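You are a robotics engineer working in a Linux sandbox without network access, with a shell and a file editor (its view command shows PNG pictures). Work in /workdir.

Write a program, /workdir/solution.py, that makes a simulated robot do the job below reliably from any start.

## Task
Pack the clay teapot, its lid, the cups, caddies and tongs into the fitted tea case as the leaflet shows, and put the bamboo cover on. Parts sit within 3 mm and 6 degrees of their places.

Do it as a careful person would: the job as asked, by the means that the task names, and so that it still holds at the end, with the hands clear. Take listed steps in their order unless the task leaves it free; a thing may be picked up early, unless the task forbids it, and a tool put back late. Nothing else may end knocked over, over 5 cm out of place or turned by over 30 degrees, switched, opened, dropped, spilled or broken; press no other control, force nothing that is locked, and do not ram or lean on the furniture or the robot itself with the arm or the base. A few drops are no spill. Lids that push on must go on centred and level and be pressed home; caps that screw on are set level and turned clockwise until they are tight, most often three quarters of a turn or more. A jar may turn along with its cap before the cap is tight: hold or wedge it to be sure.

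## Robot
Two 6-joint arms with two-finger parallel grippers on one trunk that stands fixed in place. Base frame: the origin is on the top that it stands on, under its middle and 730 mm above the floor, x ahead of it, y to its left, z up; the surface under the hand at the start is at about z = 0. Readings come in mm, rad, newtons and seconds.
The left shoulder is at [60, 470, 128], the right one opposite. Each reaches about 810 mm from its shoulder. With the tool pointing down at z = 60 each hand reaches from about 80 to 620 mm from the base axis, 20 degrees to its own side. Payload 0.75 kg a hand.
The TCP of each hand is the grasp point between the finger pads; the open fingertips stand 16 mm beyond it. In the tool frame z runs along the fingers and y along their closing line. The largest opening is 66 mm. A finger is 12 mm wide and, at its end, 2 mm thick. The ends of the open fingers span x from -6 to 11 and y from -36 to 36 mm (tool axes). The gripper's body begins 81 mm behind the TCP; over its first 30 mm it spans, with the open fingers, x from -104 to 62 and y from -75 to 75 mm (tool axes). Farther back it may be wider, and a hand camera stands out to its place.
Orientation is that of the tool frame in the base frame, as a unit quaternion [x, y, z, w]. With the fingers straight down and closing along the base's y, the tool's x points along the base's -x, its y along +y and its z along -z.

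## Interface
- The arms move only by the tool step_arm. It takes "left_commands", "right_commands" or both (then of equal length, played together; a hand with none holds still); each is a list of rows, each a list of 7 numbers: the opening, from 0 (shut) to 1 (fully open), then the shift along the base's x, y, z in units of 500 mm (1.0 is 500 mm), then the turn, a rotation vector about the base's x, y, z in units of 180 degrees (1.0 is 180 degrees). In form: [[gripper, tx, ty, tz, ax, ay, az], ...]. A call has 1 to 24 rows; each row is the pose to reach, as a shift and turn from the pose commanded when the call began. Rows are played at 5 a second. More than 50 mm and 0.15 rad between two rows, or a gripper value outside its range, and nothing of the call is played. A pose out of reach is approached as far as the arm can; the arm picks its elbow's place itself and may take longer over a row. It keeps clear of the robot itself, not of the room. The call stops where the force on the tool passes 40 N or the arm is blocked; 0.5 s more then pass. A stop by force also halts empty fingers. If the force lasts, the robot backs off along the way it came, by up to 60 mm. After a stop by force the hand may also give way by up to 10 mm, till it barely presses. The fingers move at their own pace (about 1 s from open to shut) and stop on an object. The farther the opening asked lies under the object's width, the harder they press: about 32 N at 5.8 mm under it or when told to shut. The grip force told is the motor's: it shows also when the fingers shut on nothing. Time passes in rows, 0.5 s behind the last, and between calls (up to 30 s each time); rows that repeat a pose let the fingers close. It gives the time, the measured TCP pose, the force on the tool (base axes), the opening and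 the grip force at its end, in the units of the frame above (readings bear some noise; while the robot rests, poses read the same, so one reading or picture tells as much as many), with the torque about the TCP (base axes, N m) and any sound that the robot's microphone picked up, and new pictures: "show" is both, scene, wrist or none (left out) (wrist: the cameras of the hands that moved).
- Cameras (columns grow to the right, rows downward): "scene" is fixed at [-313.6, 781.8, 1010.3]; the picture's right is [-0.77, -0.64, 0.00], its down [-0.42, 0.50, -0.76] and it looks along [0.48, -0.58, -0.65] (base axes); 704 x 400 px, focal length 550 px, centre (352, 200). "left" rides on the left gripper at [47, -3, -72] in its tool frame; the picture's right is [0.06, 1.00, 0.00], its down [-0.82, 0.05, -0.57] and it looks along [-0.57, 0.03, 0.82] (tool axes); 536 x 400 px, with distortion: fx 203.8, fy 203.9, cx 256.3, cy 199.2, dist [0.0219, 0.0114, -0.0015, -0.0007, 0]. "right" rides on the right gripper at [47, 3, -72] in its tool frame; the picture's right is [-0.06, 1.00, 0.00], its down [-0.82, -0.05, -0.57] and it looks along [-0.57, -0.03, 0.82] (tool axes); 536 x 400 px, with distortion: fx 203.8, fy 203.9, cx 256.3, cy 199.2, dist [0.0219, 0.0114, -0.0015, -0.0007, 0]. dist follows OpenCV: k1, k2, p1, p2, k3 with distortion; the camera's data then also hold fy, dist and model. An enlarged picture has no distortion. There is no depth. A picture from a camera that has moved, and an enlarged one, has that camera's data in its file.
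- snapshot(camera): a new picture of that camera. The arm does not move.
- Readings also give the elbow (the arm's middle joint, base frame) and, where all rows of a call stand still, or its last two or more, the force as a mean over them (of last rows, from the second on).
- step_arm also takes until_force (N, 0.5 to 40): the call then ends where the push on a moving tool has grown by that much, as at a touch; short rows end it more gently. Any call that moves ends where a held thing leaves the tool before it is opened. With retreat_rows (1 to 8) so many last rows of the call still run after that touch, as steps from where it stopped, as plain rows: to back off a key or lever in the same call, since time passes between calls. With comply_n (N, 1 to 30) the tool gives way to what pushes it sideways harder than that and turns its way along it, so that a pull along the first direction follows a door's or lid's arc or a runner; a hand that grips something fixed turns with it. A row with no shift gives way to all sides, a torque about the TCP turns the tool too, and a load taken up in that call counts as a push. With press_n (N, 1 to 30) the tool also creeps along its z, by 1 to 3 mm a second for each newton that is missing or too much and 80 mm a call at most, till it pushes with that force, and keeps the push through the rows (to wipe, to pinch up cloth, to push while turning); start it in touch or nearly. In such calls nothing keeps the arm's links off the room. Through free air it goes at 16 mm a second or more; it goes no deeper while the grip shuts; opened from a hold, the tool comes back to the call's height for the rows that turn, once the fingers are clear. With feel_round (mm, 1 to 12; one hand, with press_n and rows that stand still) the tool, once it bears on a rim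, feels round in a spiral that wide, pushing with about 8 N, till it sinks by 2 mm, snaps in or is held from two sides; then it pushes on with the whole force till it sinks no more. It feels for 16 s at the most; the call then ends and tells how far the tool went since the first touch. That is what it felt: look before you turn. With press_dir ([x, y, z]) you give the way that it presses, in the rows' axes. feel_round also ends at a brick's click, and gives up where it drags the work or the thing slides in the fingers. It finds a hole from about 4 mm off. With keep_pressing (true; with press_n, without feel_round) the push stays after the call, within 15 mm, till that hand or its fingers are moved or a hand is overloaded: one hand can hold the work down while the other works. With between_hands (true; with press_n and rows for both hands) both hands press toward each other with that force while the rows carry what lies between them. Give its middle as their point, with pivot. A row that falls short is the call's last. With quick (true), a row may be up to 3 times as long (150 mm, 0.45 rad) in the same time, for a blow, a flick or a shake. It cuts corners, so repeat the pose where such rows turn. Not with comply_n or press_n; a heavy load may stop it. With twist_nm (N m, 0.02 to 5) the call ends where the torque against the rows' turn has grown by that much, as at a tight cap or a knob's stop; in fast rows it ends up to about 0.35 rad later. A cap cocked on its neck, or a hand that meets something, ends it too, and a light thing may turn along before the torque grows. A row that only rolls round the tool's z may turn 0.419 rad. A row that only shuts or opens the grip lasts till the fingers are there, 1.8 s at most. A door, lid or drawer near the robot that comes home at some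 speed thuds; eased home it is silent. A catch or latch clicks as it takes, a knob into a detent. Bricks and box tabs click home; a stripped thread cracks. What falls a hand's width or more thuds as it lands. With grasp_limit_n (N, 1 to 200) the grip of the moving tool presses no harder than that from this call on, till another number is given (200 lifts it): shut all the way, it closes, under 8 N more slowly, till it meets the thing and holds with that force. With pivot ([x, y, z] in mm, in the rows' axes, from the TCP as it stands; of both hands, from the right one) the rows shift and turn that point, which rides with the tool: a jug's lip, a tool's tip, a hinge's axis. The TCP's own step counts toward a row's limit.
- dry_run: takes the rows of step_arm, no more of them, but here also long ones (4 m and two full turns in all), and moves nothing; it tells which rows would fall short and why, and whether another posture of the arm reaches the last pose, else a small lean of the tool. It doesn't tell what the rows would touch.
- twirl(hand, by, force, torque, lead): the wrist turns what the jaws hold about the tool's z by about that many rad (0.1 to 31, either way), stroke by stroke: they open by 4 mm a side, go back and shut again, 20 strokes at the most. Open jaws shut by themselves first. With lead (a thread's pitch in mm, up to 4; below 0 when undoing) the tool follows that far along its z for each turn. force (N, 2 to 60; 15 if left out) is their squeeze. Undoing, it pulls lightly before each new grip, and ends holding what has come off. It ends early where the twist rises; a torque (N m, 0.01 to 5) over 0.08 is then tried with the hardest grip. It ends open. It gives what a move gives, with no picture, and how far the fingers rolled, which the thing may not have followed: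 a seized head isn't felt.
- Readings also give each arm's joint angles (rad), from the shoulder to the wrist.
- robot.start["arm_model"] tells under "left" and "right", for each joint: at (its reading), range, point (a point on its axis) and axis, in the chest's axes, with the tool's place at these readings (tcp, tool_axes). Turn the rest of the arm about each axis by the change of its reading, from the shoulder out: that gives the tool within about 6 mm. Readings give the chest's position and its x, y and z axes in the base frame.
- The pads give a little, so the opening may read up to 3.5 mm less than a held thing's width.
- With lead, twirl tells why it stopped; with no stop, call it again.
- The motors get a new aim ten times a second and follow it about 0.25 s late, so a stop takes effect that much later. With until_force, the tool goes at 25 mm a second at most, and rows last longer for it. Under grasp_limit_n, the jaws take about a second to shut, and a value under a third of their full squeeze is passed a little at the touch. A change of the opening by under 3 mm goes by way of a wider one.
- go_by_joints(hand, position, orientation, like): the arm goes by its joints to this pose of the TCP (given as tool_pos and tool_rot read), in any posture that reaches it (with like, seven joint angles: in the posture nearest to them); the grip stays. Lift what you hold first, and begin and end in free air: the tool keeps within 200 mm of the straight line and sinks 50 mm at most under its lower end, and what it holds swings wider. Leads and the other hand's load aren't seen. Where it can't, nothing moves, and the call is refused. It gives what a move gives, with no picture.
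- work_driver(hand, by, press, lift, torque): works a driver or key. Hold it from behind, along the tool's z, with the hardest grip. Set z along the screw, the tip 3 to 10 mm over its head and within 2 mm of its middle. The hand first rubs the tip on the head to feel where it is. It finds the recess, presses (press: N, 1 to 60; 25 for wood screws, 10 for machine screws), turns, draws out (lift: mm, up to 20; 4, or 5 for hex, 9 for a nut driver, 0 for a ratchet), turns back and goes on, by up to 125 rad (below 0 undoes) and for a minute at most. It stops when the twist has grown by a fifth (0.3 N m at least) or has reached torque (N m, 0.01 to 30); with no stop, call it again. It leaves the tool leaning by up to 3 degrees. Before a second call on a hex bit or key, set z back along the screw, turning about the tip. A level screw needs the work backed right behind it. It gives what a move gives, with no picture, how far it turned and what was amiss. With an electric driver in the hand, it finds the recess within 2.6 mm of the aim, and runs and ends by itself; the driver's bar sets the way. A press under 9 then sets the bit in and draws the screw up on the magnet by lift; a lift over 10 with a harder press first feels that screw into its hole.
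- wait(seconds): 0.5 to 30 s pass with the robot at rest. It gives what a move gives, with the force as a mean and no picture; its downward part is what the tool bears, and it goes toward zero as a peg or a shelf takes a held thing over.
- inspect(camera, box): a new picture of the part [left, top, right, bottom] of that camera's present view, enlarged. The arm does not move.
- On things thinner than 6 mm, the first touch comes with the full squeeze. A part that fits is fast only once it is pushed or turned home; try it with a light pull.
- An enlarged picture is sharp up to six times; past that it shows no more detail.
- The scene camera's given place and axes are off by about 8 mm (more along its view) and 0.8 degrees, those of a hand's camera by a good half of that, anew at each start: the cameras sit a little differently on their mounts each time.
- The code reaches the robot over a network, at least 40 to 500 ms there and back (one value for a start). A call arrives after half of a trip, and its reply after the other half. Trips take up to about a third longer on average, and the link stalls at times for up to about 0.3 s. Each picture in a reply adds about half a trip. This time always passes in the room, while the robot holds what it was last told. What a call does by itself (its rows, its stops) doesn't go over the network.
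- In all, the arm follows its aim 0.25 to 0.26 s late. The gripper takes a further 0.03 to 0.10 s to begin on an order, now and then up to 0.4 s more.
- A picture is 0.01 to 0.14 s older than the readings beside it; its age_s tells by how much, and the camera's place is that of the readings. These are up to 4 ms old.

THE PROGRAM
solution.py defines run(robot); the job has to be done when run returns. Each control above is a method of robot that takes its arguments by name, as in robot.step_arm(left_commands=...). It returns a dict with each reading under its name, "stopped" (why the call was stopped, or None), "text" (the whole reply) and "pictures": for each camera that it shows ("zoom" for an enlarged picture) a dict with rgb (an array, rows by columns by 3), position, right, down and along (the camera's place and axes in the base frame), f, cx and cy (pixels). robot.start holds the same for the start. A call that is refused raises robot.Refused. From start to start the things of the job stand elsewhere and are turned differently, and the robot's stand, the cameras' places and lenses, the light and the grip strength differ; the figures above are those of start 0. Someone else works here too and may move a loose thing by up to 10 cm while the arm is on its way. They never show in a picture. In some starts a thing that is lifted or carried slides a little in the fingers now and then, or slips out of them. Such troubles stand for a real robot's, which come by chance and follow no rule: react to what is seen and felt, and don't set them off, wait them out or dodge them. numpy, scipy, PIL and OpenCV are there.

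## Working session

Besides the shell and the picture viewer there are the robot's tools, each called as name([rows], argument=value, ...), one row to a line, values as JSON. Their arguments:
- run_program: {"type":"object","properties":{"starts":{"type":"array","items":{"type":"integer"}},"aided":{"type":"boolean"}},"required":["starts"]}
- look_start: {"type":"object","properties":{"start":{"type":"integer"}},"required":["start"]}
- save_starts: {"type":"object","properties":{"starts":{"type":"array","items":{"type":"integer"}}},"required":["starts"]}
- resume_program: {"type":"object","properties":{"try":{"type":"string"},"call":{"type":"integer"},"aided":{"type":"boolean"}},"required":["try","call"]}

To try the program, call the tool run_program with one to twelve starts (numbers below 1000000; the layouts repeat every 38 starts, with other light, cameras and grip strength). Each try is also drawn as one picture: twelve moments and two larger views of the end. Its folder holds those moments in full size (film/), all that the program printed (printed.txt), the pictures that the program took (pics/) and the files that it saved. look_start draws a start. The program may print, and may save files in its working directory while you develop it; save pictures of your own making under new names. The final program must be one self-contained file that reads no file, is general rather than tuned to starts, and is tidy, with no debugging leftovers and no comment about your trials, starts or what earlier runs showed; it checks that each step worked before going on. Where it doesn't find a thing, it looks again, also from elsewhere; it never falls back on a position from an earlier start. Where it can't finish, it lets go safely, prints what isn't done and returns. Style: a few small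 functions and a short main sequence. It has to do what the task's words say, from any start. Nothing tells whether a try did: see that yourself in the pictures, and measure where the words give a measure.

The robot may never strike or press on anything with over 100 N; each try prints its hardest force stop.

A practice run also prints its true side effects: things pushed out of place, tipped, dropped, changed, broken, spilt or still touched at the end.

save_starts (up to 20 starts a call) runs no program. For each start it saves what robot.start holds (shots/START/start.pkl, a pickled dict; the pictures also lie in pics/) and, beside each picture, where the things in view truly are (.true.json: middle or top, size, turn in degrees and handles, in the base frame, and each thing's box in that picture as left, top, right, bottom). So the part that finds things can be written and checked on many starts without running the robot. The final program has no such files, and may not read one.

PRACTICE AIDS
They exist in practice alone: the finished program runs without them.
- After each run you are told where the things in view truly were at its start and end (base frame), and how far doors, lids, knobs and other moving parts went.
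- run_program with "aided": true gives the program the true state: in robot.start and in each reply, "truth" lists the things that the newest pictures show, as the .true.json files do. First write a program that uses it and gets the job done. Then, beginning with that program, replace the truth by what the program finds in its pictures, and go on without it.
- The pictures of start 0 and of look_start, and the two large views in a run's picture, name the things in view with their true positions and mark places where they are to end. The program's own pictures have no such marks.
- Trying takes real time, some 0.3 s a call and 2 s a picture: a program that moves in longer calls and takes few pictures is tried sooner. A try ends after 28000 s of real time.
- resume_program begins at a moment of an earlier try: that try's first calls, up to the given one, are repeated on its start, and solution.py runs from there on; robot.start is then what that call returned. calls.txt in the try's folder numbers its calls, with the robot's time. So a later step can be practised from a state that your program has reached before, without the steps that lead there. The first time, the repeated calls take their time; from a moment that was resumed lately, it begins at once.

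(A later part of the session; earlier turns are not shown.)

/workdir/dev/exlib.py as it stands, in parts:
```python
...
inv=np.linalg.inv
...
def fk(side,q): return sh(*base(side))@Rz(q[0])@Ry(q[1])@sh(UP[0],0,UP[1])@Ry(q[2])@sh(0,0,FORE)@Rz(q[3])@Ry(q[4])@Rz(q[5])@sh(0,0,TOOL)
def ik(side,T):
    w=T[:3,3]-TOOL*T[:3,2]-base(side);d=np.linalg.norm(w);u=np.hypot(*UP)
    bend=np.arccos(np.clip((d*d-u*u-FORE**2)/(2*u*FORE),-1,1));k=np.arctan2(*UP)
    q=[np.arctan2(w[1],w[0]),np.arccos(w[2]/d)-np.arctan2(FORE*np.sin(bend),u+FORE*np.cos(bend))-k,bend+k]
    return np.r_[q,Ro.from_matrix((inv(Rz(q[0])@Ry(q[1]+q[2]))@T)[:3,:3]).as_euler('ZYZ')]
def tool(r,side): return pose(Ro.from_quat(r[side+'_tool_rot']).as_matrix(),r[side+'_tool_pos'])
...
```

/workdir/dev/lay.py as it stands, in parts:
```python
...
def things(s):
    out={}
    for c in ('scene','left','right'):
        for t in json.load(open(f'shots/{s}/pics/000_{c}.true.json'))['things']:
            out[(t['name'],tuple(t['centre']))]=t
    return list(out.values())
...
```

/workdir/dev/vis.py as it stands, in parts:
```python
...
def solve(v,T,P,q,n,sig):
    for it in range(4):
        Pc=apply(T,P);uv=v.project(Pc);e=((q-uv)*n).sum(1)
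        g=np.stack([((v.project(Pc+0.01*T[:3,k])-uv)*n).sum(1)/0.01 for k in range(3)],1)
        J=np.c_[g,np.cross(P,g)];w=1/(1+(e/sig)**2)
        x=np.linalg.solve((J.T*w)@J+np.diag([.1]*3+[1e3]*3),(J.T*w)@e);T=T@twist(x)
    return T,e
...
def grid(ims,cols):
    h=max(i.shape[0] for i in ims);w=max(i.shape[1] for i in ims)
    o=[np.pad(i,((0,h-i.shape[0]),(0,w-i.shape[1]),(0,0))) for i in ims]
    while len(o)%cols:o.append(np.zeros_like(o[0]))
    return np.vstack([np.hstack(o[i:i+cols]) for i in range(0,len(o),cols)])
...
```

View /workdir/dev/a.png

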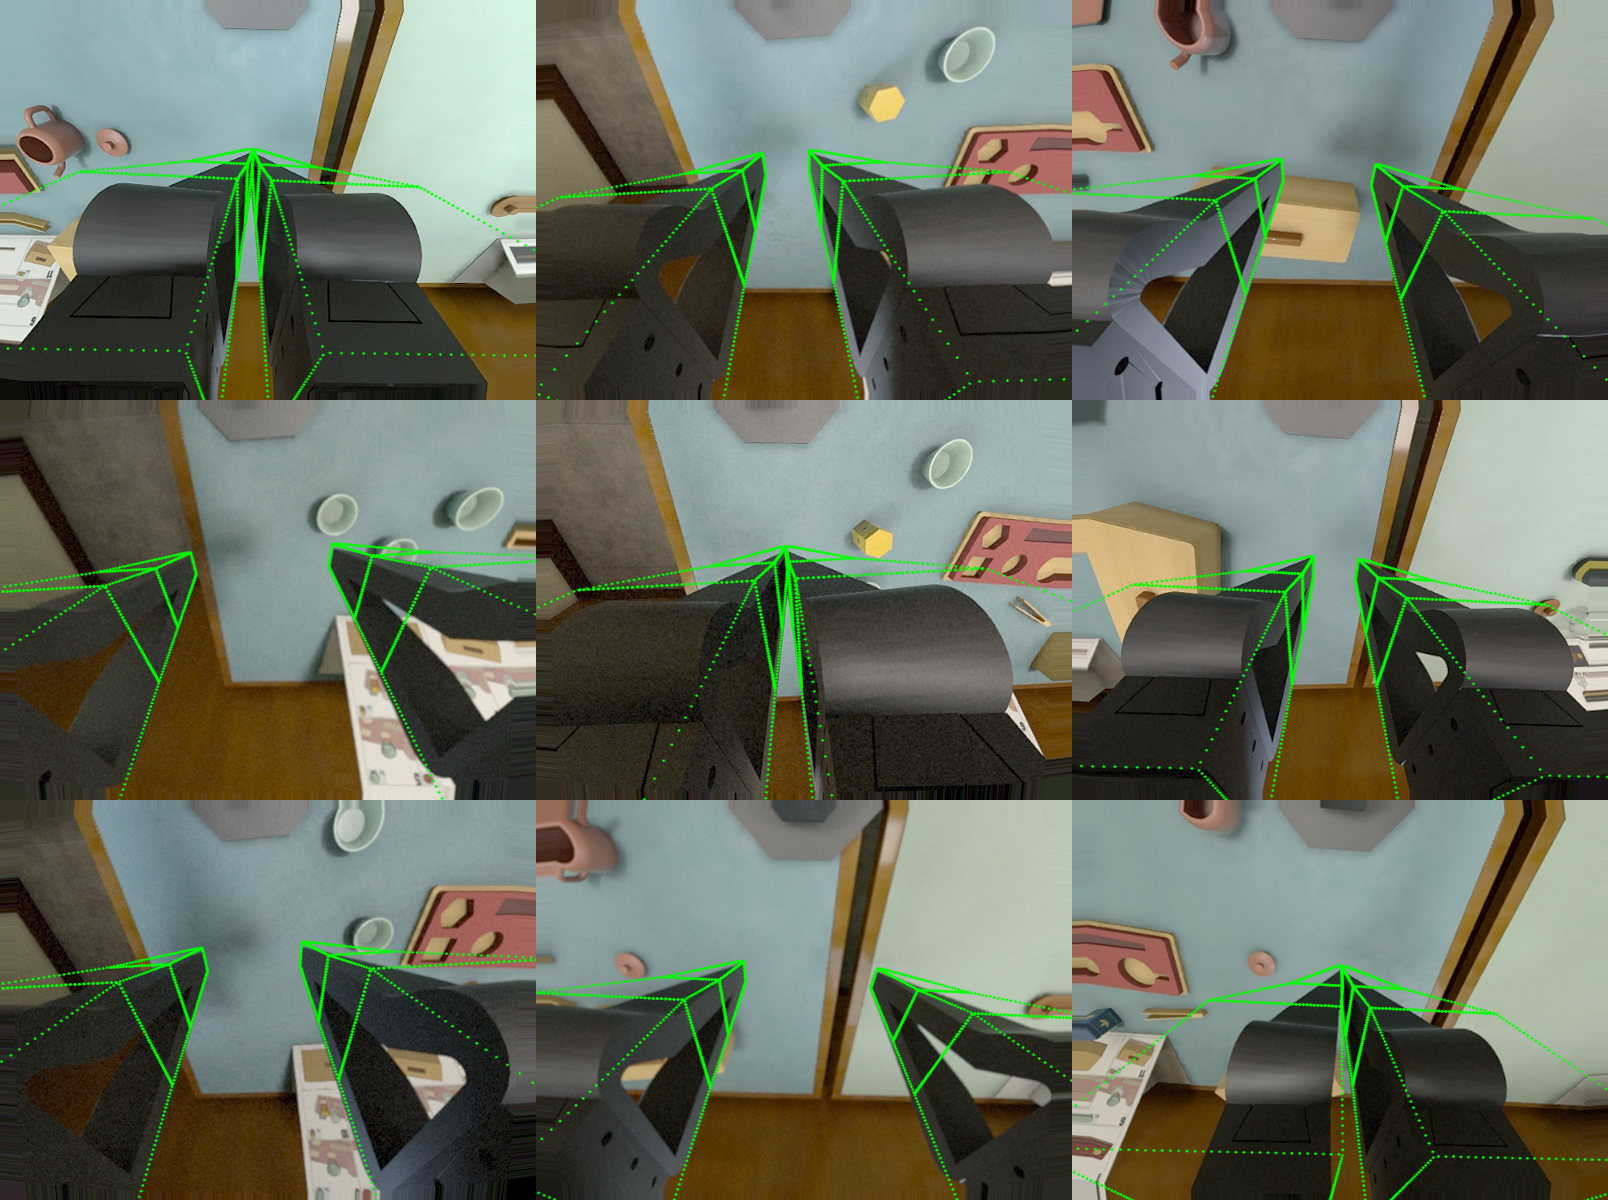

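View /workdir/dev/b.png

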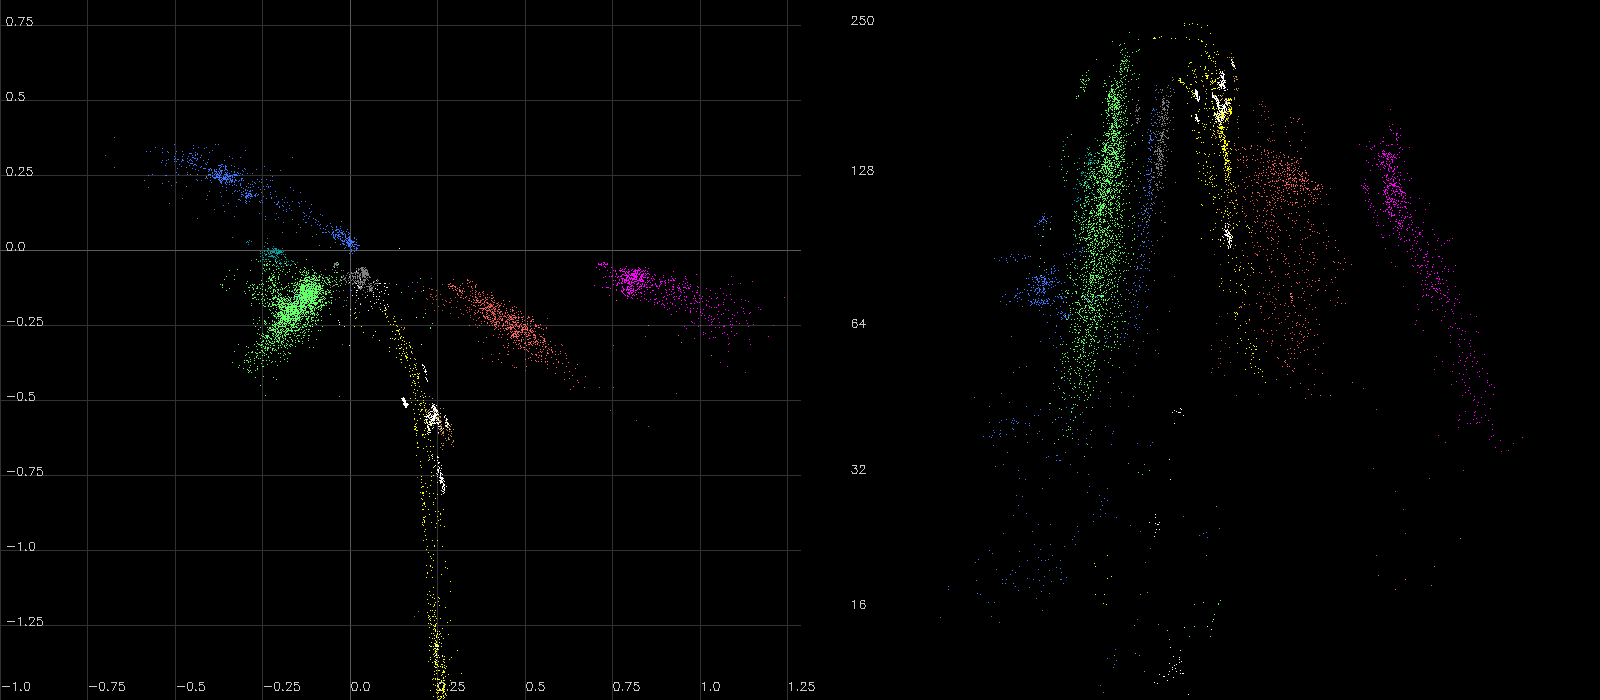

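```bash
mkdir -p /workdir/src && cd /workdir/src && cat > a_model.py <<'E'
"""Packs the tea set into its fitted case and puts the bamboo cover on.

The hand cameras find each thing by fitting its outline to the pictures. Views
of the case calibrate both arms. Every part is measured again in the fingers,
steered over its place by sight, lowered until it rests, and checked afterwards.
Lengths are in mm, angles in rad, and poses are 4 x 4 matrices.
"""
from dataclasses import dataclass
from functools import lru_cache
from itertools import product

import cv2
import numpy as np
from numpy import pi
from numpy.linalg import inv, norm
from scipy.optimize import least_squares
from scipy.spatial import ConvexHull
from scipy.spatial.transform import Rotation

DEG = pi / 180
UP = np.array([0.0, 0.0, 1.0])


class Trouble(Exception):
    """A step did not work out."""


# ---------------------------------------------------------------- geometry

def pose(x=0, y=0, z=0, rx=0, ry=0, rz=0):
    matrix = np.eye(4)
    matrix[:3, :3] = cv2.Rodrigues(np.array([rx, ry, rz], float))[0]
    matrix[:3, 3] = x, y, z
    return matrix


def coords(matrix):
    return np.r_[matrix[:3, 3], Rotation.from_matrix(matrix[:3, :3]).as_rotvec()]


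def apply(matrix, points):
    return points @ matrix[:3, :3].T + matrix[:3, 3]


def unit(vectors):
    return vectors / np.maximum(norm(vectors, axis=-1, keepdims=True), 1e-9)


def apart(a, b):
    """Distance and angle between two poses."""
    step = coords(inv(a) @ b)
    return norm(step[:3]), norm(step[3:])


def ring(radius, z, x=0, y=0, count=40, start=0, end=None):
    angles = np.linspace(start, 2 * pi if end is None else end, count, end is not None)
    return np.c_[x + radius * np.cos(angles), y + radius * np.sin(angles), np.full(count, z)]


def rounded(half_x, half_y, radius, z, x=0, y=0):
    corners = enumerate([(1, 1), (-1, 1), (-1, -1), (1, -1)])
    return np.vstack([ring(radius, z, x + i * (half_x - radius), y + j * (half_y - radius),
                           4, k * pi / 2, (k + 1) * pi / 2) for k, (i, j) in corners])


def box(xs, ys, zs):
    return np.array(list(product(xs, ys, zs)), float)


def lathe(*profile, count=40):
    return np.vstack([ring(radius, z, count=count) for radius, z in profile])


def block(half_x, half_y, radius, bottom, top, bevel=0):
    levels = [(0, bottom), (0, top - bevel), (bevel, top)]
    return np.vstack([rounded(half_x - cut, half_y - cut, radius - cut, z) for cut, z in levels])


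def tube(radius, *path):
    """Convex pieces of a tube along (x, z) points."""
    centres = np.array([(x, 0, z) for x, z in path], float)
    circle = ring(radius, 0, count=12)
    rings = [centre + circle[:, :1] * np.cross([0, 1, 0], along) + circle * [0, 1, 0]
             for centre, along in zip(centres, unit(np.gradient(centres, axis=0)))]
    return [np.r_[a, b] for a, b in zip(rings, rings[1:])]


class Shape:
    """Convex solids, the rims of the hollows in their tops, and points along all edges."""

    def __init__(self, solids, rims=(), step=3):
        self.planes, edges = [], []
        for corners in solids:
            hull = ConvexHull(corners)
            faces = hull.equations[:, :3]
            self.planes.append(np.unique(hull.equations.round(4), axis=0))
            edges += [(*corners[np.delete(hull.simplices[i], k)], faces[i], faces[j])
                      for (i, k), j in np.ndenumerate(hull.neighbors)
                      if i < j and faces[i] @ faces[j] < 0.9999]
        for rim in rims:
            edges += [(a, b, UP, unit(np.cross(UP, b - a))) for a, b in zip(np.roll(rim, 1, 0), rim)]
        samples = []
        for a, b, *faces in edges:
            count = round(norm(b - a) / step + 0.25)
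            samples += [(a + (b - a) * (i + 0.5) / count, unit(b - a), *faces) for i in range(count)]
        self.points, self.along, *self.faces = np.array(samples).transpose(1, 0, 2)
        self.size = np.ptp(self.points, axis=0)
        self.middle = self.points.min(0) + self.size / 2

    def gap(self, points):
        """How far points lie outside the shape, at least."""
        return np.min([(points @ p[:, :3].T + p[:, 3]).max(1) for p in self.planes], axis=0)

    def hides(self, points, eye, margin):
        hidden = np.zeros(len(points), bool)
        for planes in self.planes:
            near, far = (p @ planes[:, :3].T + planes[:, 3] - margin for p in (points, eye))
            cut = near / (near - far + 1e-9)
            hidden |= (np.where(far < near, cut, 0).max(1, initial=0)
                       < np.where(far > near, cut, 1).min(1, initial=1))
        return hidden

    def outline(self, eye):
        """The edge points that show from the eye, and their directions away from the surface."""
        sight = unit(eye - self.points)
        first, second = self.faces
        one, two = ((sight * face).sum(1) for face in self.faces)
        shown = np.flatnonzero((one * two < 0) | ((one > 0) & ((first * second).sum(1) < 0.4)))
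        shown = shown[~self.hides(self.points[shown], eye, -0.15)]
        lower = np.where(one * two < 0, one < two, first[:, 2] < second[:, 2])
        outward = unit(np.cross(self.along, sight))
        behind = np.where(lower[:, None], first, second) + (one * two < 0)[:, None] * (first + second) * 9
        outward *= np.sign((outward * behind).sum(1))[:, None]
        return self.points[shown], self.along[shown], outward[shown]


# ---------------------------------------------------------------- the things

# A material's colours lie along a line in the plane of log(red / green), log(blue / green).
FOAM = (0.75, -0.08), (1.15, -0.25), 0.13
CLAY = (0.29, -0.15), (0.62, -0.38), 0.09
BAMBOO = (0.18, -0.4), (0.27, -0.8), 0.11
YELLOW = (0.13, -0.25), (0.29, -1.8), 0.12
BLUE = (0.0, 0.05), (-0.55, 0.37), 0.07
CELADON = (-0.1, -0.14), (-0.25, -0.34), 0.06
PAPER = (0.02, -0.07), (0.07, -0.14), 0.08


@dataclass(eq=False)
class Kind:
    name: str
    shape: Shape
    colour: tuple
    symmetry: int = 1


TONG = np.r_[box([-42.6], [2.9, 5.7], [0, 18]), box([65], [7.1, 9.9], [0, 18])]
TONGS = Kind("tongs", Shape([TONG, TONG * [1, -1, 1], np.r_[
    box([-65], [-4.85, 4.85], [0, 18]), box([-42.6], [-5.7, 5.7], [0, 18])]]), BAMBOO)
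TEAPOT = Kind("teapot", Shape([
    lathe((27.5, 0), (28.9, 2), (28.9, 48.5), (25.4, 59), (24.4, 60)),
    *tube(4.15, (-28, 10), (-40, 10), (-45.7, 12.3), (-48, 18), (-48, 38.3), (-45.7, 44), (-40, 46.3), (-27, 46.3)),
    *tube(4.8, (27, 29.8), (40, 37.5), (48, 54.3))], [ring(20.85, 60)]), CLAY)
LID = Kind("lid", Shape([lathe((24, 7.7), (24.5, 8.3), (24.5, 8.9), (23.5, 9.9), (10, 13.5)),
                         lathe((6.2, 13.5), (7.05, 25.3), (6.3, 26), count=16), lathe((19.5, 0), (19.5, 7.7))]), CLAY, 24)
CUP = Kind("cup", Shape([lathe((15, 0), (27.25, 36.5), (27.15, 37.3), (26.45, 38))], [ring(24.7, 38)]), CELADON, 24)
SQUARE = Kind("square caddy", Shape([block(18.85, 18.85, 2.9, 0, 62, 1.3)]), BLUE, 4)
HEXAGON = Kind("six-sided caddy", Shape([lathe((21.95, 0), (21.9, 61.9), count=6)]), YELLOW, 6)
COVER = Kind("cover", Shape([block(132, 62, 7.4, 0, 91), block(40, 7.1, 2, 91, 110.5, 1.2)]), BAMBOO, 2)
CASE = Kind("case", Shape([block(125.75, 55.75, 5.3, 8, 24)], [
    np.r_[ring(30.1, 24, -60, 17, 48, -169 * DEG, 169 * DEG), box([-116], [5.7, -5.7], [24])],
    ring(20.75, 24, 25, 17), rounded(20.1, 20.1, 2, 24, 94, 27), ring(23.25, 24, 94, -27, 6),
    np.r_[box([-91.1], [-30.9, -43.1], [24]), box([41.1], [-48.2, -25.8], [24])]]), FOAM)
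LEAFLET = Kind("leaflet", Shape([np.r_[box([-210, 210], [-96, 96], [0]), box([-210, 210], [35], [265])]], step=8), PAPER)

FINGER = [np.r_[box(inner_x, [inner_y], [z]), box(outer_x, [outer_y], [z])]
          for z, inner_x, inner_y, outer_x, outer_y in [
              (16, (-1, 10.5), 0, (-1, 10.5), 2), (-15, (-8.7, 17.4), 2, (-5, 14), 20),
              (-35, (-15, 23), 4, (-10, 18), 33), (-70, (-24, 26), 6, (-24, 26), 42)]]


@lru_cache(None)
def fingers(opening):
    return Shape([(np.r_[a, b] + [0, opening / 2, 0]) * [1, side, 1]
                  for a, b in zip(FINGER, FINGER[1:]) for side in (1, -1)], step=8)


@dataclass(eq=False)
class Thing:
    kind: Kind
    pose: np.ndarray
    support: float = 0.0
E
cat > b_vision.py <<'E'


# ---------------------------------------------------------------- seeing

def sample(image, pixels):
    pixels = pixels.astype(np.float32)
    return cv2.remap(image, pixels[..., 0], pixels[..., 1], cv2.INTER_LINEAR)


class View:
    """An undistorted picture of a hand camera, with the joint readings it was taken at."""

    def __init__(self, arm, picture):
        self.arm, self.joints = arm, arm.joints
        self.lens = np.array([[picture["f"], 0, picture["cx"] - 0.25],
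                              [0, picture["fy"], picture["cy"] - 0.25], [0, 0, 1]])
        rgba = np.dstack([picture["rgb"], np.ones(picture["rgb"].shape[:2])]).astype(np.float32)
        rgba = cv2.undistort(rgba, self.lens, np.array(picture["dist"]))
        red, green, blue, valid = cv2.split(cv2.GaussianBlur(rgba, (0, 0), 0.6))
        self.tones = np.dstack([(red + green + blue) / 3, 2 * (red - green), 2 * (blue - green)])
        self.chroma = np.log((np.dstack([red, blue]) + 4) / (green[..., None] + 4))
        rays = self.rays(np.mgrid[2:valid.shape[1]:4, 2:valid.shape[0]:4].T)
        hidden = fingers(round(arm.opening)).hides(
            apply(arm.mount, 200 * rays.reshape(-1, 3)), arm.mount[:3, 3], 1)
        hidden = cv2.resize(np.float32(hidden.reshape(rays.shape[:2])), valid.shape[::-1])
        self.clear = cv2.erode(np.float32(valid - hidden > 0.6), np.ones((5, 5)), borderValue=0)

    @property
    def camera(self):
        return self.arm.true_pose(self.joints) @ self.arm.mount

    def rays(self, pixels):
        return np.insert(pixels, 2, 1, axis=-1) @ inv(self.lens).T

    def project(self, points):
        """Pixels of points that are given in the camera's frame."""
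        scaled = points[..., :2] / np.maximum(points[..., 2:], 0.01)
        return (scaled * self.lens.diagonal()[:2] + self.lens[:2, 2]).clip(-1e4, 1e4)

    def likeness(self, colour):
        """From 0 to 1, how well each pixel suits a material."""
        start, end, width = (np.float32(value) for value in colour)
        offset, line = self.chroma - self.arm.tint - start, end - start
        miss = offset - (offset @ line / (line @ line)).clip(0, 1)[..., None] * line
        return np.float32(1 / (1 + ((miss ** 2).sum(-1) / width ** 2) ** 2))

    def outline(self, shape, where):
        """Edge points of a shape, their pixels and the outward normals there."""
        local = inv(self.camera) @ where
        points, along, outward = shape.outline(inv(local)[:3, 3])
        pixels, ahead, beside = (self.project(apply(local, points + 0.1 * d)) for d in (0, along, outward))
        normals = unit(ahead - pixels)[:, ::-1] * [1, -1]
        return points, pixels, normals * np.sign(((beside - pixels) * normals).sum(1))[:, None]

    def shows(self, points, others=()):
        """Which points of the room are in the picture and not behind the fingers or other things."""
        camera = self.camera
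        shown = sample(self.clear, self.project(apply(inv(camera), points))[None])[0] > 0.9
        for other in others:
            back = inv(other.pose)
            shown[shown] = ~other.kind.shape.hides(apply(back, points[shown]), (back @ camera)[:3, 3], 1)
        return shown


def find_edges(view, layers, pixels, normals, reach):
    """How far along each normal the likeliest edge lies, and how well it suits the thing."""
    steps = np.arange(-reach - 2, reach + 2.01, 0.5)
    lines = pixels[:, None] + steps[:, None] * normals[:, None]
    sideways = normals[:, None, ::-1] * [1, -1]
    profile = sum(sample(layers, lines + k * sideways) for k in (-1.5, 0, 1.5)) / 3
    strength = norm(profile[:, 5:-1, :3] - profile[:, 1:-5, :3], axis=-1)
    inside, outside = profile[:, 1:-7, 3], profile[:, 7:-1, 3]
    before, here, after = strength[:, :-2], strength[:, 1:-1], strength[:, 2:]
    offsets = steps[4:-4] + ((after - before) / np.maximum(4 * (2 * here - before - after), 1e-6)).clip(-0.5, 0.5)
    merit = (here >= before) * (here > after) * (here > 4) * np.sqrt(here) * (0.2 + inside)
    if reach > 3:
        merit *= 1.3 - outside
    best = np.arange(len(pixels)), (merit * np.exp(-0.5 * (offsets / reach) ** 2)).argmax(1)
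    return offsets[best], (merit[best] > 0) * np.minimum(0.3 + inside[best], 1) * np.minimum(here[best] / 10, 1)


def fit(view, kind, guess, slack, reach, others=()):
    """Fits a thing's edges to the picture, starting up to reach (mm) off.

    Slack tells how far it may plausibly lie from the guess, along and about its own axes.
    The result's support is the share of its outline that the picture bears out.
    """
    layers = np.dstack([view.tones, view.likeness(kind.colour)])
    to_camera, where, stiffness = inv(view.camera), guess, 1 / np.square(slack)
    scale = view.lens[0, 0] / max(apply(to_camera @ guess, kind.shape.middle)[2], 80)
    for span in np.geomspace(max(reach * scale, 3), 1.5, 7):
        points, pixels, normals = view.outline(kind.shape, where)
        shown = view.shows(apply(where, points), others)
        if shown.sum() < 12:
            return Thing(kind, guess)
        points, pixels, normals = points[shown], pixels[shown], normals[shown]
        offsets, trust = find_edges(view, layers, pixels, normals, span)
        edges = pixels + offsets[:, None] * normals
        for _ in range(4):
            misses, *nudged = (((edges - view.project(apply(to_camera @ where, points + d))) * normals).sum(1)
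                               for d in (0, *np.eye(3) / 100))
            slopes = 100 * (misses - nudged).T
            slopes = np.c_[slopes, np.cross(points, slopes)]
            weighted = slopes.T * trust / (max(span / 4, 0.4) ** 2 + misses ** 2) / 8
            where = where @ pose(*np.linalg.solve(weighted @ slopes + np.diag(stiffness),
                                                  weighted @ misses - stiffness * coords(inv(guess) @ where)))
    hits = trust @ (abs(misses) < max(0.8, 0.6 * scale))
    return Thing(kind, where, hits / max(shown.sum(), 0.25 * len(shown)))


ON_TABLE = 15, 15, 1.5, DEG / 2, DEG / 2, 10 * DEG


def slide(view, signs, shape, guess):
    """Slides an outline over the picture to where it best bounds the colour marked in signs."""
    _, pixels, normals = view.outline(shape, guess)
    camera, middle = view.camera, apply(guess, shape.middle)
    centre = apply(inv(camera), middle)
    step = np.clip(shape.size.max() * view.lens[0, 0] / centre[2] / 50, 1.5, 6)
    shifts = np.mgrid[-12:13, -12:13].reshape(2, -1).T * step
    some = slice(None, None, len(pixels) // 120 + 1)
    inner, outer = (sample(signs, (pixels + k * step * normals)[some] + shifts[:, None]) for k in (-0.8, 0.8))
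    scores = ((inner - outer) * (inner * outer != 0)).mean(1)
    ray = camera[:3, :3] @ view.rays(view.project(centre) + shifts[scores.argmax()])
    found = camera[:3, 3] + ray * (middle[2] - camera[2, 3]) / min(ray[2], -0.01)
    return scores.max(), pose(*found - middle) @ guess


def recognise(view, kind, spot, others=(), slack=ON_TABLE):
    """The best fit of a kind of thing about a spot on the table, however it is turned."""
    signs = (2 * view.likeness(kind.colour) - 1) * view.clear
    guesses = [pose(*spot, rz=yaw) for yaw in np.arange(0, 2 * pi / kind.symmetry - 0.01, 7.5 * DEG)]
    slid = sorted((slide(view, signs, kind.shape, guess) for guess in guesses), key=lambda pair: -pair[0])
    reach = 3 + kind.shape.size.max() / 25
    return max((fit(view, kind, where, slack, reach, others) for _, where in slid[:4]), key=lambda thing: thing.support)


TABLE = np.mgrid[-60:800:4, -600:600:4].transpose(1, 2, 0).astype(float)


def spots(views, kind, count):
    """The places on the table where the views best agree on a patch of the kind's colour."""
    plane = np.insert(TABLE, 2, kind.shape.middle[2], axis=-1)
    total, weights = 0, 1e-9
    for view in views:
        local = apply(inv(view.camera), plane)
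        pixels = view.project(local)
        weight = sample(view.clear, pixels) / (local ** 2).sum(-1)
        total, weights = total + weight * sample(view.likeness(kind.colour), pixels), weights + weight
    blur = kind.shape.size[:2].mean() / 14
    patches = (cv2.GaussianBlur(total / weights, (0, 0), blur)
               - 0.7 * cv2.GaussianBlur(total / weights, (0, 0), 2 * blur))
    peaks = (patches == cv2.dilate(patches, np.ones((11, 11)))) & (patches > 0.02)
    return TABLE[peaks][np.argsort(-patches[peaks])[:count]]
E
cd /workdir/dev && cat > t1.py <<'E'
import pickle,glob,time,sys
exec(open('../src/a_model.py').read()+open('../src/b_vision.py').read())
import exlib as X
np.set_printoptions(precision=2,suppress=True,linewidth=200)
class A:
    tint=np.zeros(2,'f')
    def true_pose(s,q):return X.fk(s.side,q+s.dq)
CAL=pickle.load(open('cal.pkl','rb'))
KN={'bamboo tongs':TONGS,'clay teapot':TEAPOT,'clay lid':LID,'celadon cup':CUP,'square caddy':SQUARE,'six-sided caddy':HEXAGON,'bamboo cover':COVER,'fitted tea case':CASE,'leaflet':LEAFLET}
def tp(t):return pose(*t['centre'][:2],rz=t['yaw']*DEG)
def load(d):
    D=pickle.load(open(d+'/log.pkl','rb'));V=[];arms={}
    for l in D['log']:
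        if l['kind']=='pic' and l['cam']!='scene' and l['box'] is None:
            c=l['cam']
            if c not in arms:a=arms[c]=A();a.side=c;a.dq,a.mount,a.M0=CAL[d,c]
            a=arms[c];a.joints=X.ik(c,X.tool(l['r'],c));a.opening=l['r'][c+'_grip_width']
            v=View(a,l['pic']);v.tag=l['tag'];v.truth=l['truth'];V.append(v)
    return V,arms,D['start']['truth']
def rgb(v):
    m,a,b=cv2.split(v.tones);g=m-(a+b)/6;return np.dstack([g+b/2,g,g+a/2])
def draw(v,things,k=1):
    im=cv2.convertScaleAbs(cv2.resize(rgb(v)*(.6+.4*v.clear[...,None]),None,fx=k,fy=k,interpolation=cv2.INTER_CUBIC),alpha=1.4)
    for t in things:
        P,uv,n=v.outline(t.kind.shape,t.pose)
        for p,m,s in zip(uv,n,v.shows(apply(t.pose,P))):
            if np.abs(p).max()<2000:
                cv2.circle(im,tuple(((p+.5)*k*16-8).astype(int)),10,(0,255,0) if s else (255,0,255),-1,cv2.LINE_AA,4)
    return im
from vis import grid
if __name__=='__main__':
  for d in sorted(glob.glob('../runs/007_*')):
    V,arms,TR=load(d);W=tp([t for t in TR if 'case' in t['name']][0])
    for side,a in arms.items():
        O=[v for v in V if v.arm is a and v.tag=='case'];S=[];Ts=[];U=[]
        dq,M=a.dq,a.mount
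        for v in O:
            f=fit(v,CASE,W,(20,20,20,.1,.1,.1),5);S.append(f.support);Ts.append(inv(v.camera)@f.pose)
        a.dq=0;a.mount=a.M0;t0=time.time()
        for v,T in zip(O,Ts):
            f=max((recognise(v,CASE,s,slack=(30,30,30,.1,.1,.2)) for s in spots([v],CASE,1)),key=lambda t:t.support)
            U.append(apart(inv(v.camera)@f.pose,T)[0])
        def res(x):
            r=[]
            for v,T in zip(O,Ts):
                r.append(coords(inv(X.fk(side,v.joints+x[:6])@a.M0@pose(*x[6:12]))@W@pose(x[12],x[13],rz=x[14]*DEG)@inv(T)))
            return np.r_[(np.array(r)/([.3]*3+[.1*DEG]*3)).ravel(),x/([.07]*6+[5]*3+[.009]*3+[.3]*3)]
        r=least_squares(res,np.zeros(15));e=r.fun[:-15].reshape(-1,6)*([.3]*3+[.1]*3)
        print(d[-7:],side,np.array(S),np.sqrt((e**2).mean(0)),np.array(U).round(1),round(time.time()-t0,1))
E
python3 t1.py
```

```text
start17 left [0.84 0.86 0.79 0.86 0.89 0.78 0.78 0.78 0.86] [0.48 0.44 0.41 0.1  0.09 0.11] [ 0.   0.   0.  46.5 47.4  0.   0.   0.   0. ] 4.9
start17 right [0.85 0.91 0.76 0.88 0.79 0.83 0.77 0.84 0.82] [0.67 0.81 0.31 0.24 0.22 0.16] [ 0.   0.   0.   0.   0.  19.7  0.   0.   0. ] 4.8
start22 left [0.8  0.76 0.94 0.94 0.94 0.92 0.92 0.9  0.76] [0.49 0.39 0.22 0.12 0.1  0.12] [ 0.   0.   0.  27.2  0.   0.   0.   0.   0. ] 4.3
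start22 right [0.72 0.68 0.77 0.72 0.74 0.73 0.65 0.78 0.73] [0.55 0.59 0.46 0.16 0.14 0.12] [ 0.   0.   0.   0.7 20.9  0.   0.   0.   0. ] 4.8
start29 left [0.9  0.87 0.84 0.85 0.87 0.83 0.87 0.84 0.74] [0.59 0.48 0.37 0.12 0.11 0.08] [0. 0. 0. 0. 0. 0. 0. 0. 0.] 4.7
start29 right [0.88 0.93 0.87 0.94 0.88 0.78 0.84 0.87 0.91] [0.47 0.5  0.39 0.1  0.14 0.1 ] [ 7.2  0.   0.   0.   0.   0.   0.   0.  26.6] 4.0
start37 left [0.92 0.91 0.88 0.91 0.95 0.87 0.85 0.92 0.88] [0.26 0.39 0.34 0.07 0.13 0.11] [ 0.   0.   0.  53.8  0.   0.   0.   0.   0. ] 4.7
start37 right [0.86 0.82 0.73 0.72 0.81 0.73 0.69 0.81 0.81] [0.38 0.39 0.46 0.12 0.09 0.1 ] [ 0.   0.   0.6  0.  26.5  0.   0.   0.  11.6] 4.2
_start6 left [0.77 0.79 0.8  0.79 0.85 0.71 0.76 0.84 0.69] [0.82 0.63 0.38 0.23 0.24 0.14] [ 0.   0.   0.  98.9  0.   0.   0.   0.   0. ] 4.2
_start6 right [0.94 0.92 0.79 0.88 0.89 0.74 0.89 0.84 0.83] [0.67 0.54 0.39 0.07 0.17 0.1 ] [ 0.   0.   0.   0.   0.  15.2  0.   0.   0. ] 4.1
_start9 left [0.7  0.8  0.71 0.88 0.78 0.73 0.82 0.76 0.67] [0.48 0.58 0.41 0.19 0.13 0.09] [ 0.   0.   0.   0.   0.   0.  68.8  0.   0. ] 4.5
_start9 right [0.8  0.85 0.77 0.78 0.85 0.73 0.76 0.8  0.79] [0.38 0.39 0.25 0.09 0.07 0.04] [ 0.   0.   7.2  0.   0.   0.  49.4 51.9  0. ] 4.5
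```

```bash
cd /workdir/dev && cat > t2.py <<'E'
from t1 import *
def drawfit(v,t,k=2,gain=8,others=()):
    im=cv2.convertScaleAbs(cv2.resize(rgb(v)*(.6+.4*v.clear[...,None]),None,fx=k,fy=k,interpolation=cv2.INTER_CUBIC),alpha=1.4)
    P,uv,n=v.outline(t.kind.shape,t.pose);s=v.shows(apply(t.pose,P),others);uv,n=uv[s],n[s]
    if not s.any():return im
    off,tr=find_edges(v,np.dstack([v.tones,v.likeness(t.kind.colour)]),uv,n,1.5)
    pt=lambda p:tuple(((p+.5)*k*16-8).astype(int))
    for p,m,o,w in zip(uv,n,off,tr):
        cv2.circle(im,pt(p),12,(0,255,0) if w>.5 else (255,0,255),-1,cv2.LINE_AA,4)
        if w>0:cv2.line(im,pt(p),pt(p+m*o*gain),(255,255,0),1,cv2.LINE_AA,4)
    return im
if __name__=='__main__':
  ims=[]
  for d,side in(('../runs/007_start6','left'),('../runs/007_start17','right')):
    V,arms,TR=load(d);W=tp([t for t in TR if 'case' in t['name']][0])
    for v in [v for v in V if v.arm.side==side and v.tag=='case'][:8:2]:
        ims.append(drawfit(v,fit(v,CASE,W,(20,20,20,.1,.1,.1),5),1.7)[:400])
  cv2.imwrite('a.png',grid(ims,2))
E
python3 t2.py
```

```text
(no output)
```

View /workdir/dev/a.png

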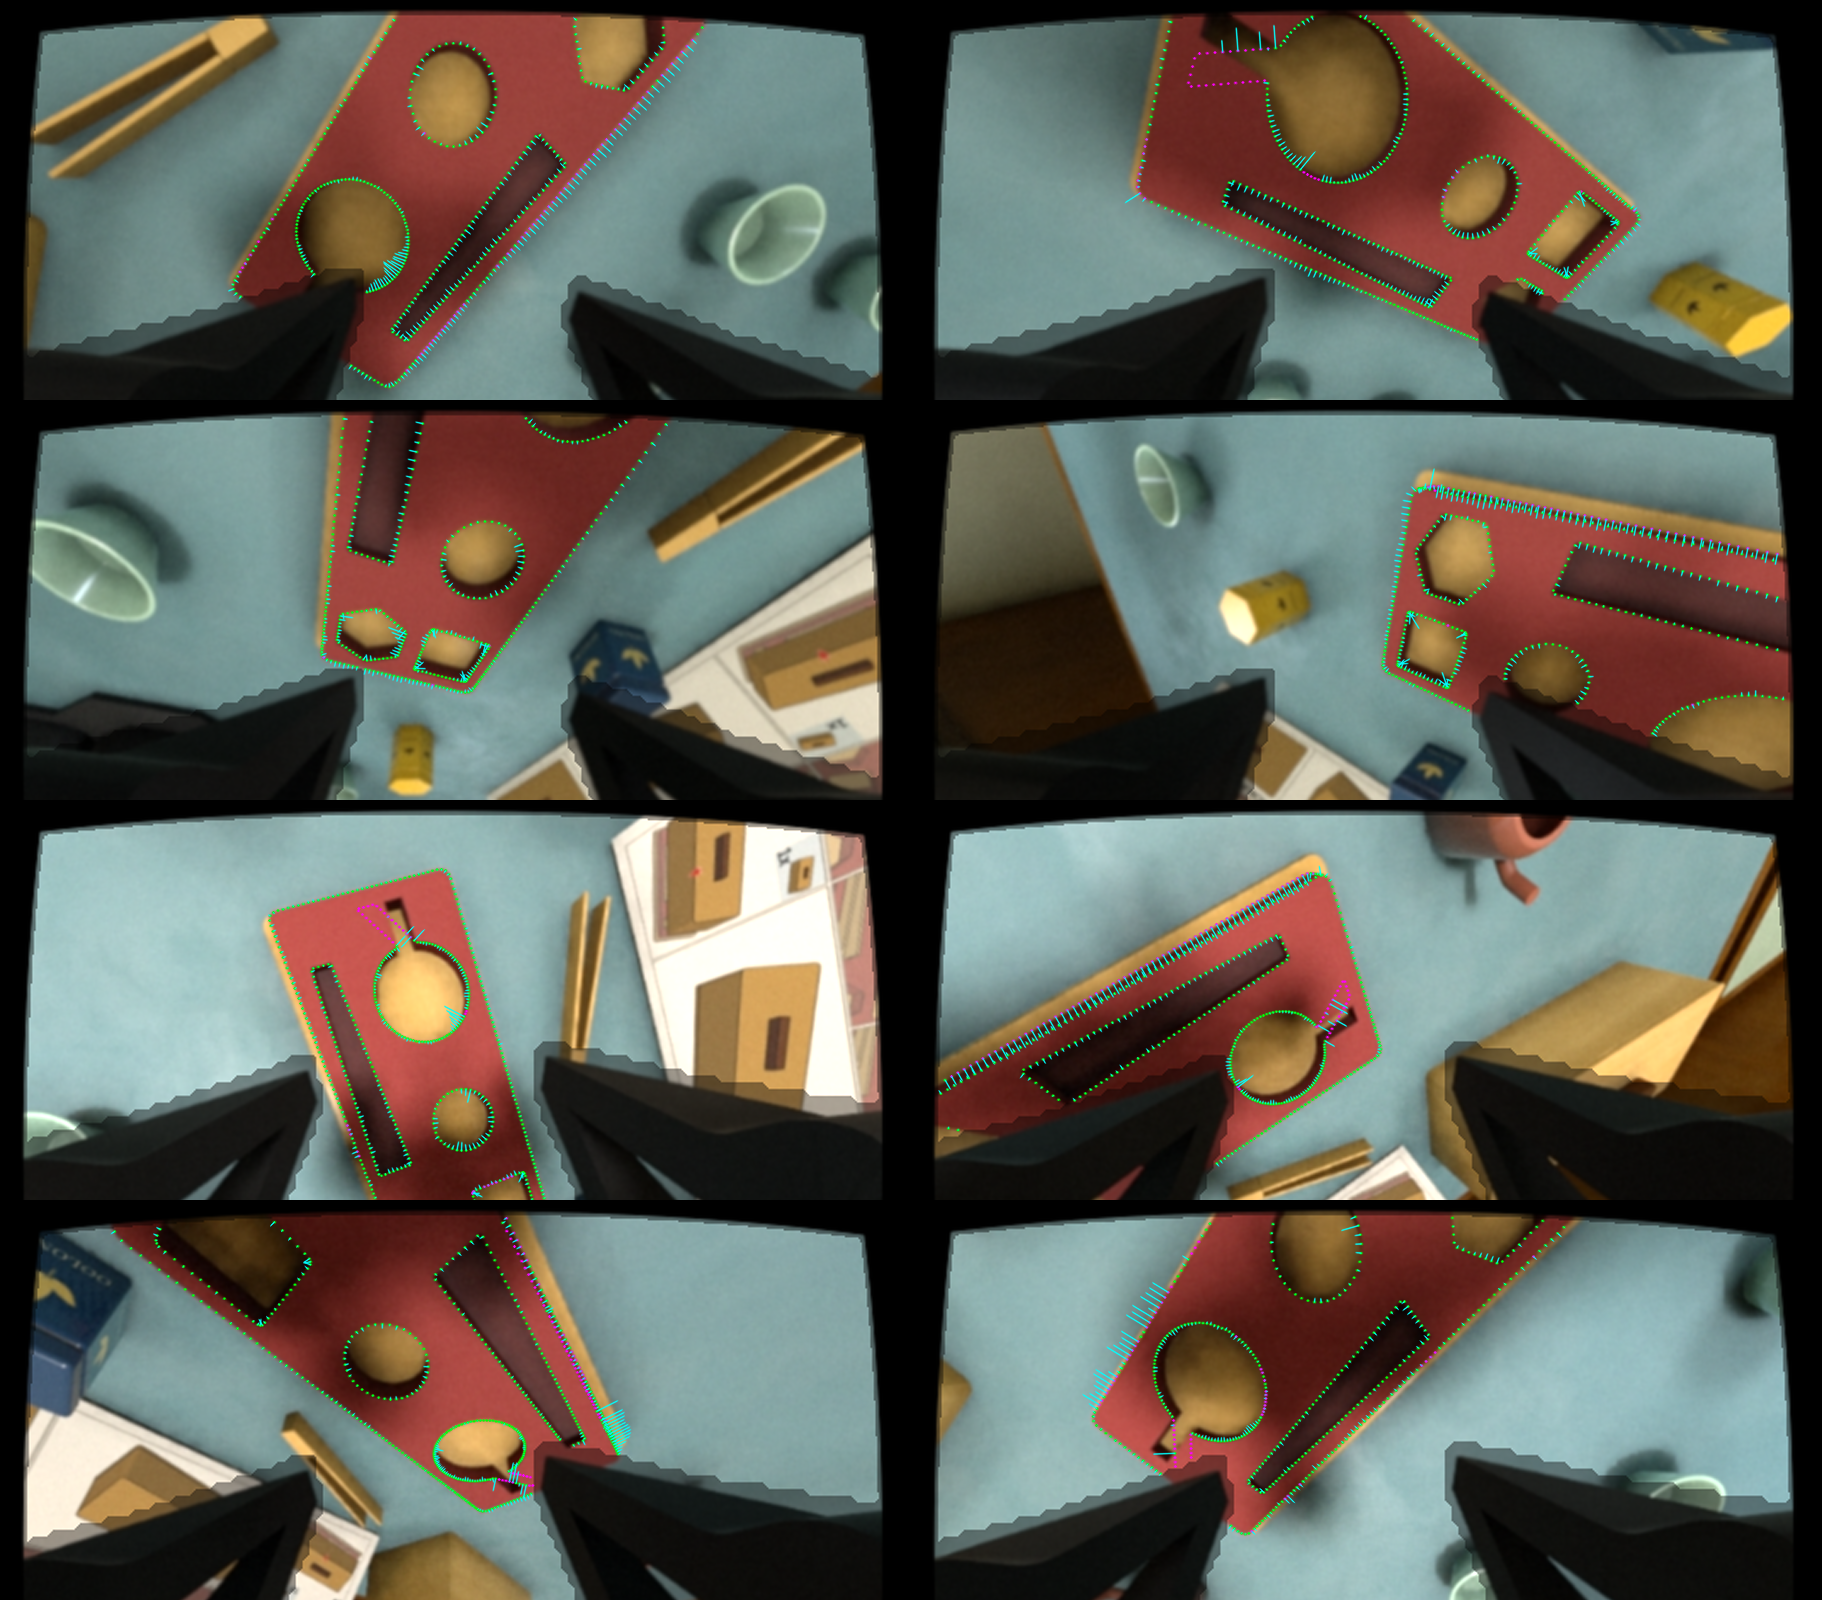

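```bash
cd /workdir/dev && sed -i 's/box(\[-116\], \[5.7, -5.7\], \[24\])/box([-116], [22.7, 11.3], [24])/' ../src/a_model.py && cat > t3.py <<'E'
from t1 import *
import t1
src=open('../src/a_model.py').read();i=src.index('CASE = Kind');j=src.index('LEAFLET = ')
D=[]
for d in sorted(glob.glob('../runs/007_*')):
    V,arms,TR=load(d);W=tp([t for t in TR if 'case' in t['name']][0])
    for side,a in arms.items():D.append((side,a,W,[v for v in V if v.arm is a and v.tag=='case']))
for z in(8,9,10,11,23.9):
    exec(src[i:j].replace('5.3, 8, 24','5.3, %g, 24'%z));E=[];S=[]
    for side,a,W,O in D:
        Ts=[]
        for v in O:
            f=fit(v,CASE,W,(20,20,20,.1,.1,.1),5);S.append(f.support);Ts.append(inv(v.camera)@f.pose)
        def res(x):
            r=[]
            for v,T in zip(O,Ts):
                r.append(coords(inv(X.fk(side,v.joints+x[:6])@a.M0@pose(*x[6:12]))@W@pose(x[12],x[13],rz=x[14]*DEG)@inv(T)))
            return np.r_[(np.array(r)/([.3]*3+[.1*DEG]*3)).ravel(),x/([.07]*6+[5]*3+[.009]*3+[.3]*3)]
        r=least_squares(res,np.zeros(15));E.append(r.fun[:-15].reshape(-1,6)*([.3]*3+[.1]*3))
    print(z,np.mean(S),np.sqrt((np.vstack(E)**2).mean(0)))
E
python3 t3.py
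```

```text
8 0.8537267768163626 [0.54 0.51 0.37 0.14 0.15 0.11]
9 0.856320809851657 [0.54 0.51 0.37 0.14 0.14 0.11]
10 0.8563097361117243 [0.53 0.5  0.36 0.14 0.14 0.11]
11 0.8567692891082118 [0.53 0.5  0.36 0.14 0.14 0.11]
23.9 0.8678191356639248 [0.52 0.51 0.36 0.14 0.15 0.11]
```

```bash
cd /workdir/dev && sed -i 's/5.3, 8, 24/5.3, 10, 24/' ../src/a_model.py && cat > t4.py <<'E'
from t1 import *
def search(views,kind,count,others):
    found=[]
    for spot in spots(views,kind,count):
        where=pose(*spot);P=apply(where,kind.shape.points[::10])
        best=sorted(views,key=lambda v:-v.shows(P,others).mean()**3/norm(v.camera[:3,3]-where[:3,3]))[:2]
        found.append(max((recognise(v,kind,spot,others) for v in best),key=lambda t:t.support))
    return found
for d in sorted(glob.glob('../runs/007_*')):
    V,arms,TR=load(d);V=[v for v in V if not v.tag.startswith('over')];print(d,len(V));others=[]
    for n in ['leaflet','fitted tea case','bamboo cover','clay teapot','clay lid','celadon cup','square caddy','six-sided caddy','bamboo tongs']:
        k=KN[n];T=[t for t in TR if t['name']==n];t0=time.time()
        if not T:continue
        F=search(V,k,len(T)+3,others)
        def err(f):
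            t=min(T,key=lambda t:norm(tp(t)[:2,3]-f.pose[:2,3]));c=coords(inv(tp(t))@f.pose);s=360/k.symmetry
            return '%.2f(%.0f,%.0f)'%(f.support,norm(c[:2]),0 if k.symmetry>6 else (c[5]/DEG+s/2)%s-s/2)
        print('  ',k.name,*map(err,F),round(time.time()-t0,1),'s')
        if k in(LEAFLET,COVER):others.append(max(F,key=lambda t:t.support))
E
python3 t4.py
```

```text
../runs/007_start17 33
   leaflet 0.27(135,-100) 0.54(951,-120) 0.14(925,-2) 0.28(967,-98) 3.2 s
   case 0.84(1,-0) 1.6 s
   cover 0.86(3,0) 0.32(450,4) 0.15(328,-13) 0.26(811,78) 3.3 s
   teapot 0.69(3,-0) 0.29(698,-14) 0.29(546,4) 0.31(646,150) 5.3 s
   lid 0.36(77,0) 0.91(3,0) 0.44(728,0) 0.26(906,0) 1.5 s
   cup 0.97(2,0) 0.79(1,0) 0.08(506,0) 0.58(3,0) 0.09(399,0) 0.87(2,0) 0.35(714,0) 2.3 s
   square caddy 0.66(598,40) 0.27(806,40) 0.16(31,43) 0.52(4,-1) 2.3 s
   six-sided caddy 0.98(1,-1) 0.34(371,2) 0.23(353,-6) 0.32(463,-19) 2.0 s
   tongs 0.42(139,7) 0.21(272,-154) 0.25(155,-51) 0.34(82,26) 3.1 s
../runs/007_start22 33
   leaflet 0.76(14,-1) 0.14(634,-52) 0.16(1240,0) 0.32(915,-90) 3.5 s
   case 0.95(0,-0) 1.7 s
   cover 0.93(3,0) 0.22(578,-1) 0.20(519,-17) 0.30(1107,29) 3.4 s
   teapot 0.57(2,-1) 0.00(624,31) 0.00(734,-127) 0.00(626,23) 4.2 s
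   lid 0.85(1,0) 0.18(139,0) 0.00(615,0) 0.00(626,0) 1.3 s
   cup 0.86(2,0) 0.94(2,0) 0.86(3,0) 0.16(209,0) 0.70(2,0) 0.07(639,0) 0.10(128,0) 2.4 s
   square caddy 0.38(571,-24) 0.55(2,0) 0.33(636,20) 0.34(576,-23) 2.2 s
   six-sided caddy 0.96(5,-2) 0.22(440,21) 0.76(470,8) 0.30(469,17) 2.0 s
   tongs 0.38(383,168) 0.31(440,-6) 0.12(399,-104) 0.07(405,-94) 2.8 s
../runs/007_start29 33
   leaflet 0.77(7,-1) 0.21(706,159) 0.31(953,40) 0.25(2097,101) 3.6 s
   case 0.94(0,-0) 1.5 s
   cover 0.85(7,-1) 0.85(7,-1) 0.23(554,34) 0.21(1071,78) 3.2 s
   teapot 0.88(3,0) 0.10(590,-26) 0.28(175,88) 0.00(760,-161) 4.8 s
   lid 0.91(1,0) 0.39(171,0) 0.00(498,0) 0.09(460,0) 1.4 s
   cup 0.84(3,0) 0.74(2,0) 1.00(4,0) 0.99(4,0) 0.13(485,0) 0.10(392,0) 0.10(331,0) 2.3 s
   square caddy 0.38(607,-4) 0.50(3,-3) 0.16(513,-35) 0.18(772,35) 2.2 s
   six-sided caddy 0.92(7,-4) 0.38(898,-3) 0.48(705,15) 0.53(391,-5) 2.1 s
   tongs 0.48(316,-141) 0.51(188,-141) 0.25(293,-68) 0.35(444,30) 3.2 s
../runs/007_start37 33
   leaflet 0.41(181,175) 0.41(1638,161) 0.61(1093,-124) 0.16(1161,164) 3.1 s
   case 0.96(1,-1) 0.04(283,34) 2.6 s
   cover 0.53(94,-1) 0.26(489,-23) 0.21(362,-3) 0.13(803,13) 3.6 s
   teapot 0.80(2,-1) 0.21(361,-94) 0.29(760,74) 0.27(693,-105) 5.6 s
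   lid 0.86(2,0) 0.43(345,0) 0.36(648,0) 0.17(161,0) 1.7 s
   cup 0.88(1,0) 0.95(1,0) 0.14(47,0) 0.57(2,0) 0.16(715,0) 0.17(716,0) 0.34(774,0) 2.2 s
   square caddy 0.25(721,39) 0.28(729,43) 0.39(307,-26) 0.39(298,-26) 2.3 s
   six-sided caddy 0.99(3,3) 0.22(336,-7) 0.13(107,-26) 0.21(439,1) 1.9 s
   tongs 0.22(186,164) 0.36(176,-36) 0.00(442,150) 0.43(509,121) 3.2 s
../runs/007_start6 33
   leaflet 0.89(9,1) 0.36(911,153) 0.21(1080,-26) 0.13(947,117) 3.3 s
   case 0.88(0,0) 1.4 s
   cover 0.92(5,-0) 0.18(502,-11) 0.19(577,35) 0.26(551,80) 3.4 s
   teapot 0.76(7,-0) 0.04(596,-152) 0.23(206,155) 0.00(695,-141) 5.0 s
   lid 0.86(5,0) 0.28(176,0) 0.04(455,0) 0.00(509,0) 1.4 s
   cup 0.69(4,0) 0.10(783,0) 0.65(1,0) 0.97(3,0) 0.21(710,0) 0.84(5,0) 0.21(805,0) 2.4 s
   square caddy 0.50(3,1) 0.38(498,-11) 0.32(490,-19) 0.56(710,-40) 2.2 s
   six-sided caddy 0.99(4,1) 0.22(281,-26) 0.00(438,-0) 0.20(643,25) 1.7 s
   tongs 0.00(386,18) 0.21(138,-130) 0.09(122,-166) 0.07(370,168) 2.9 s
../runs/007_start9 32
   leaflet 0.86(10,-3) 0.21(795,-25) 0.22(1627,-155) 0.15(817,70) 3.5 s
   case 0.82(0,0) 1.6 s
   cover 0.84(2,-0) 0.21(585,-31) 0.37(969,-28) 0.37(747,51) 3.2 s
   teapot 0.66(2,0) 0.14(192,-4) 0.00(752,3) 0.00(762,40) 4.7 s
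   lid 0.88(2,0) 0.24(204,0) 0.00(616,0) 0.00(618,0) 1.3 s
   cup 1.00(2,0) 0.65(3,0) 1.00(2,0) 1.00(1,0) 0.13(285,0) 0.21(665,0) 0.16(280,0) 2.2 s
   square caddy 0.51(1,1) 0.29(514,-15) 0.26(548,-6) 0.20(623,37) 2.9 s
   six-sided caddy 0.85(2,-0) 0.41(527,11) 0.50(734,18) 0.45(689,18) 2.2 s
   tongs 0.63(213,-76) 0.18(414,-9) 0.09(183,40) 0.21(287,-162) 2.5 s
```

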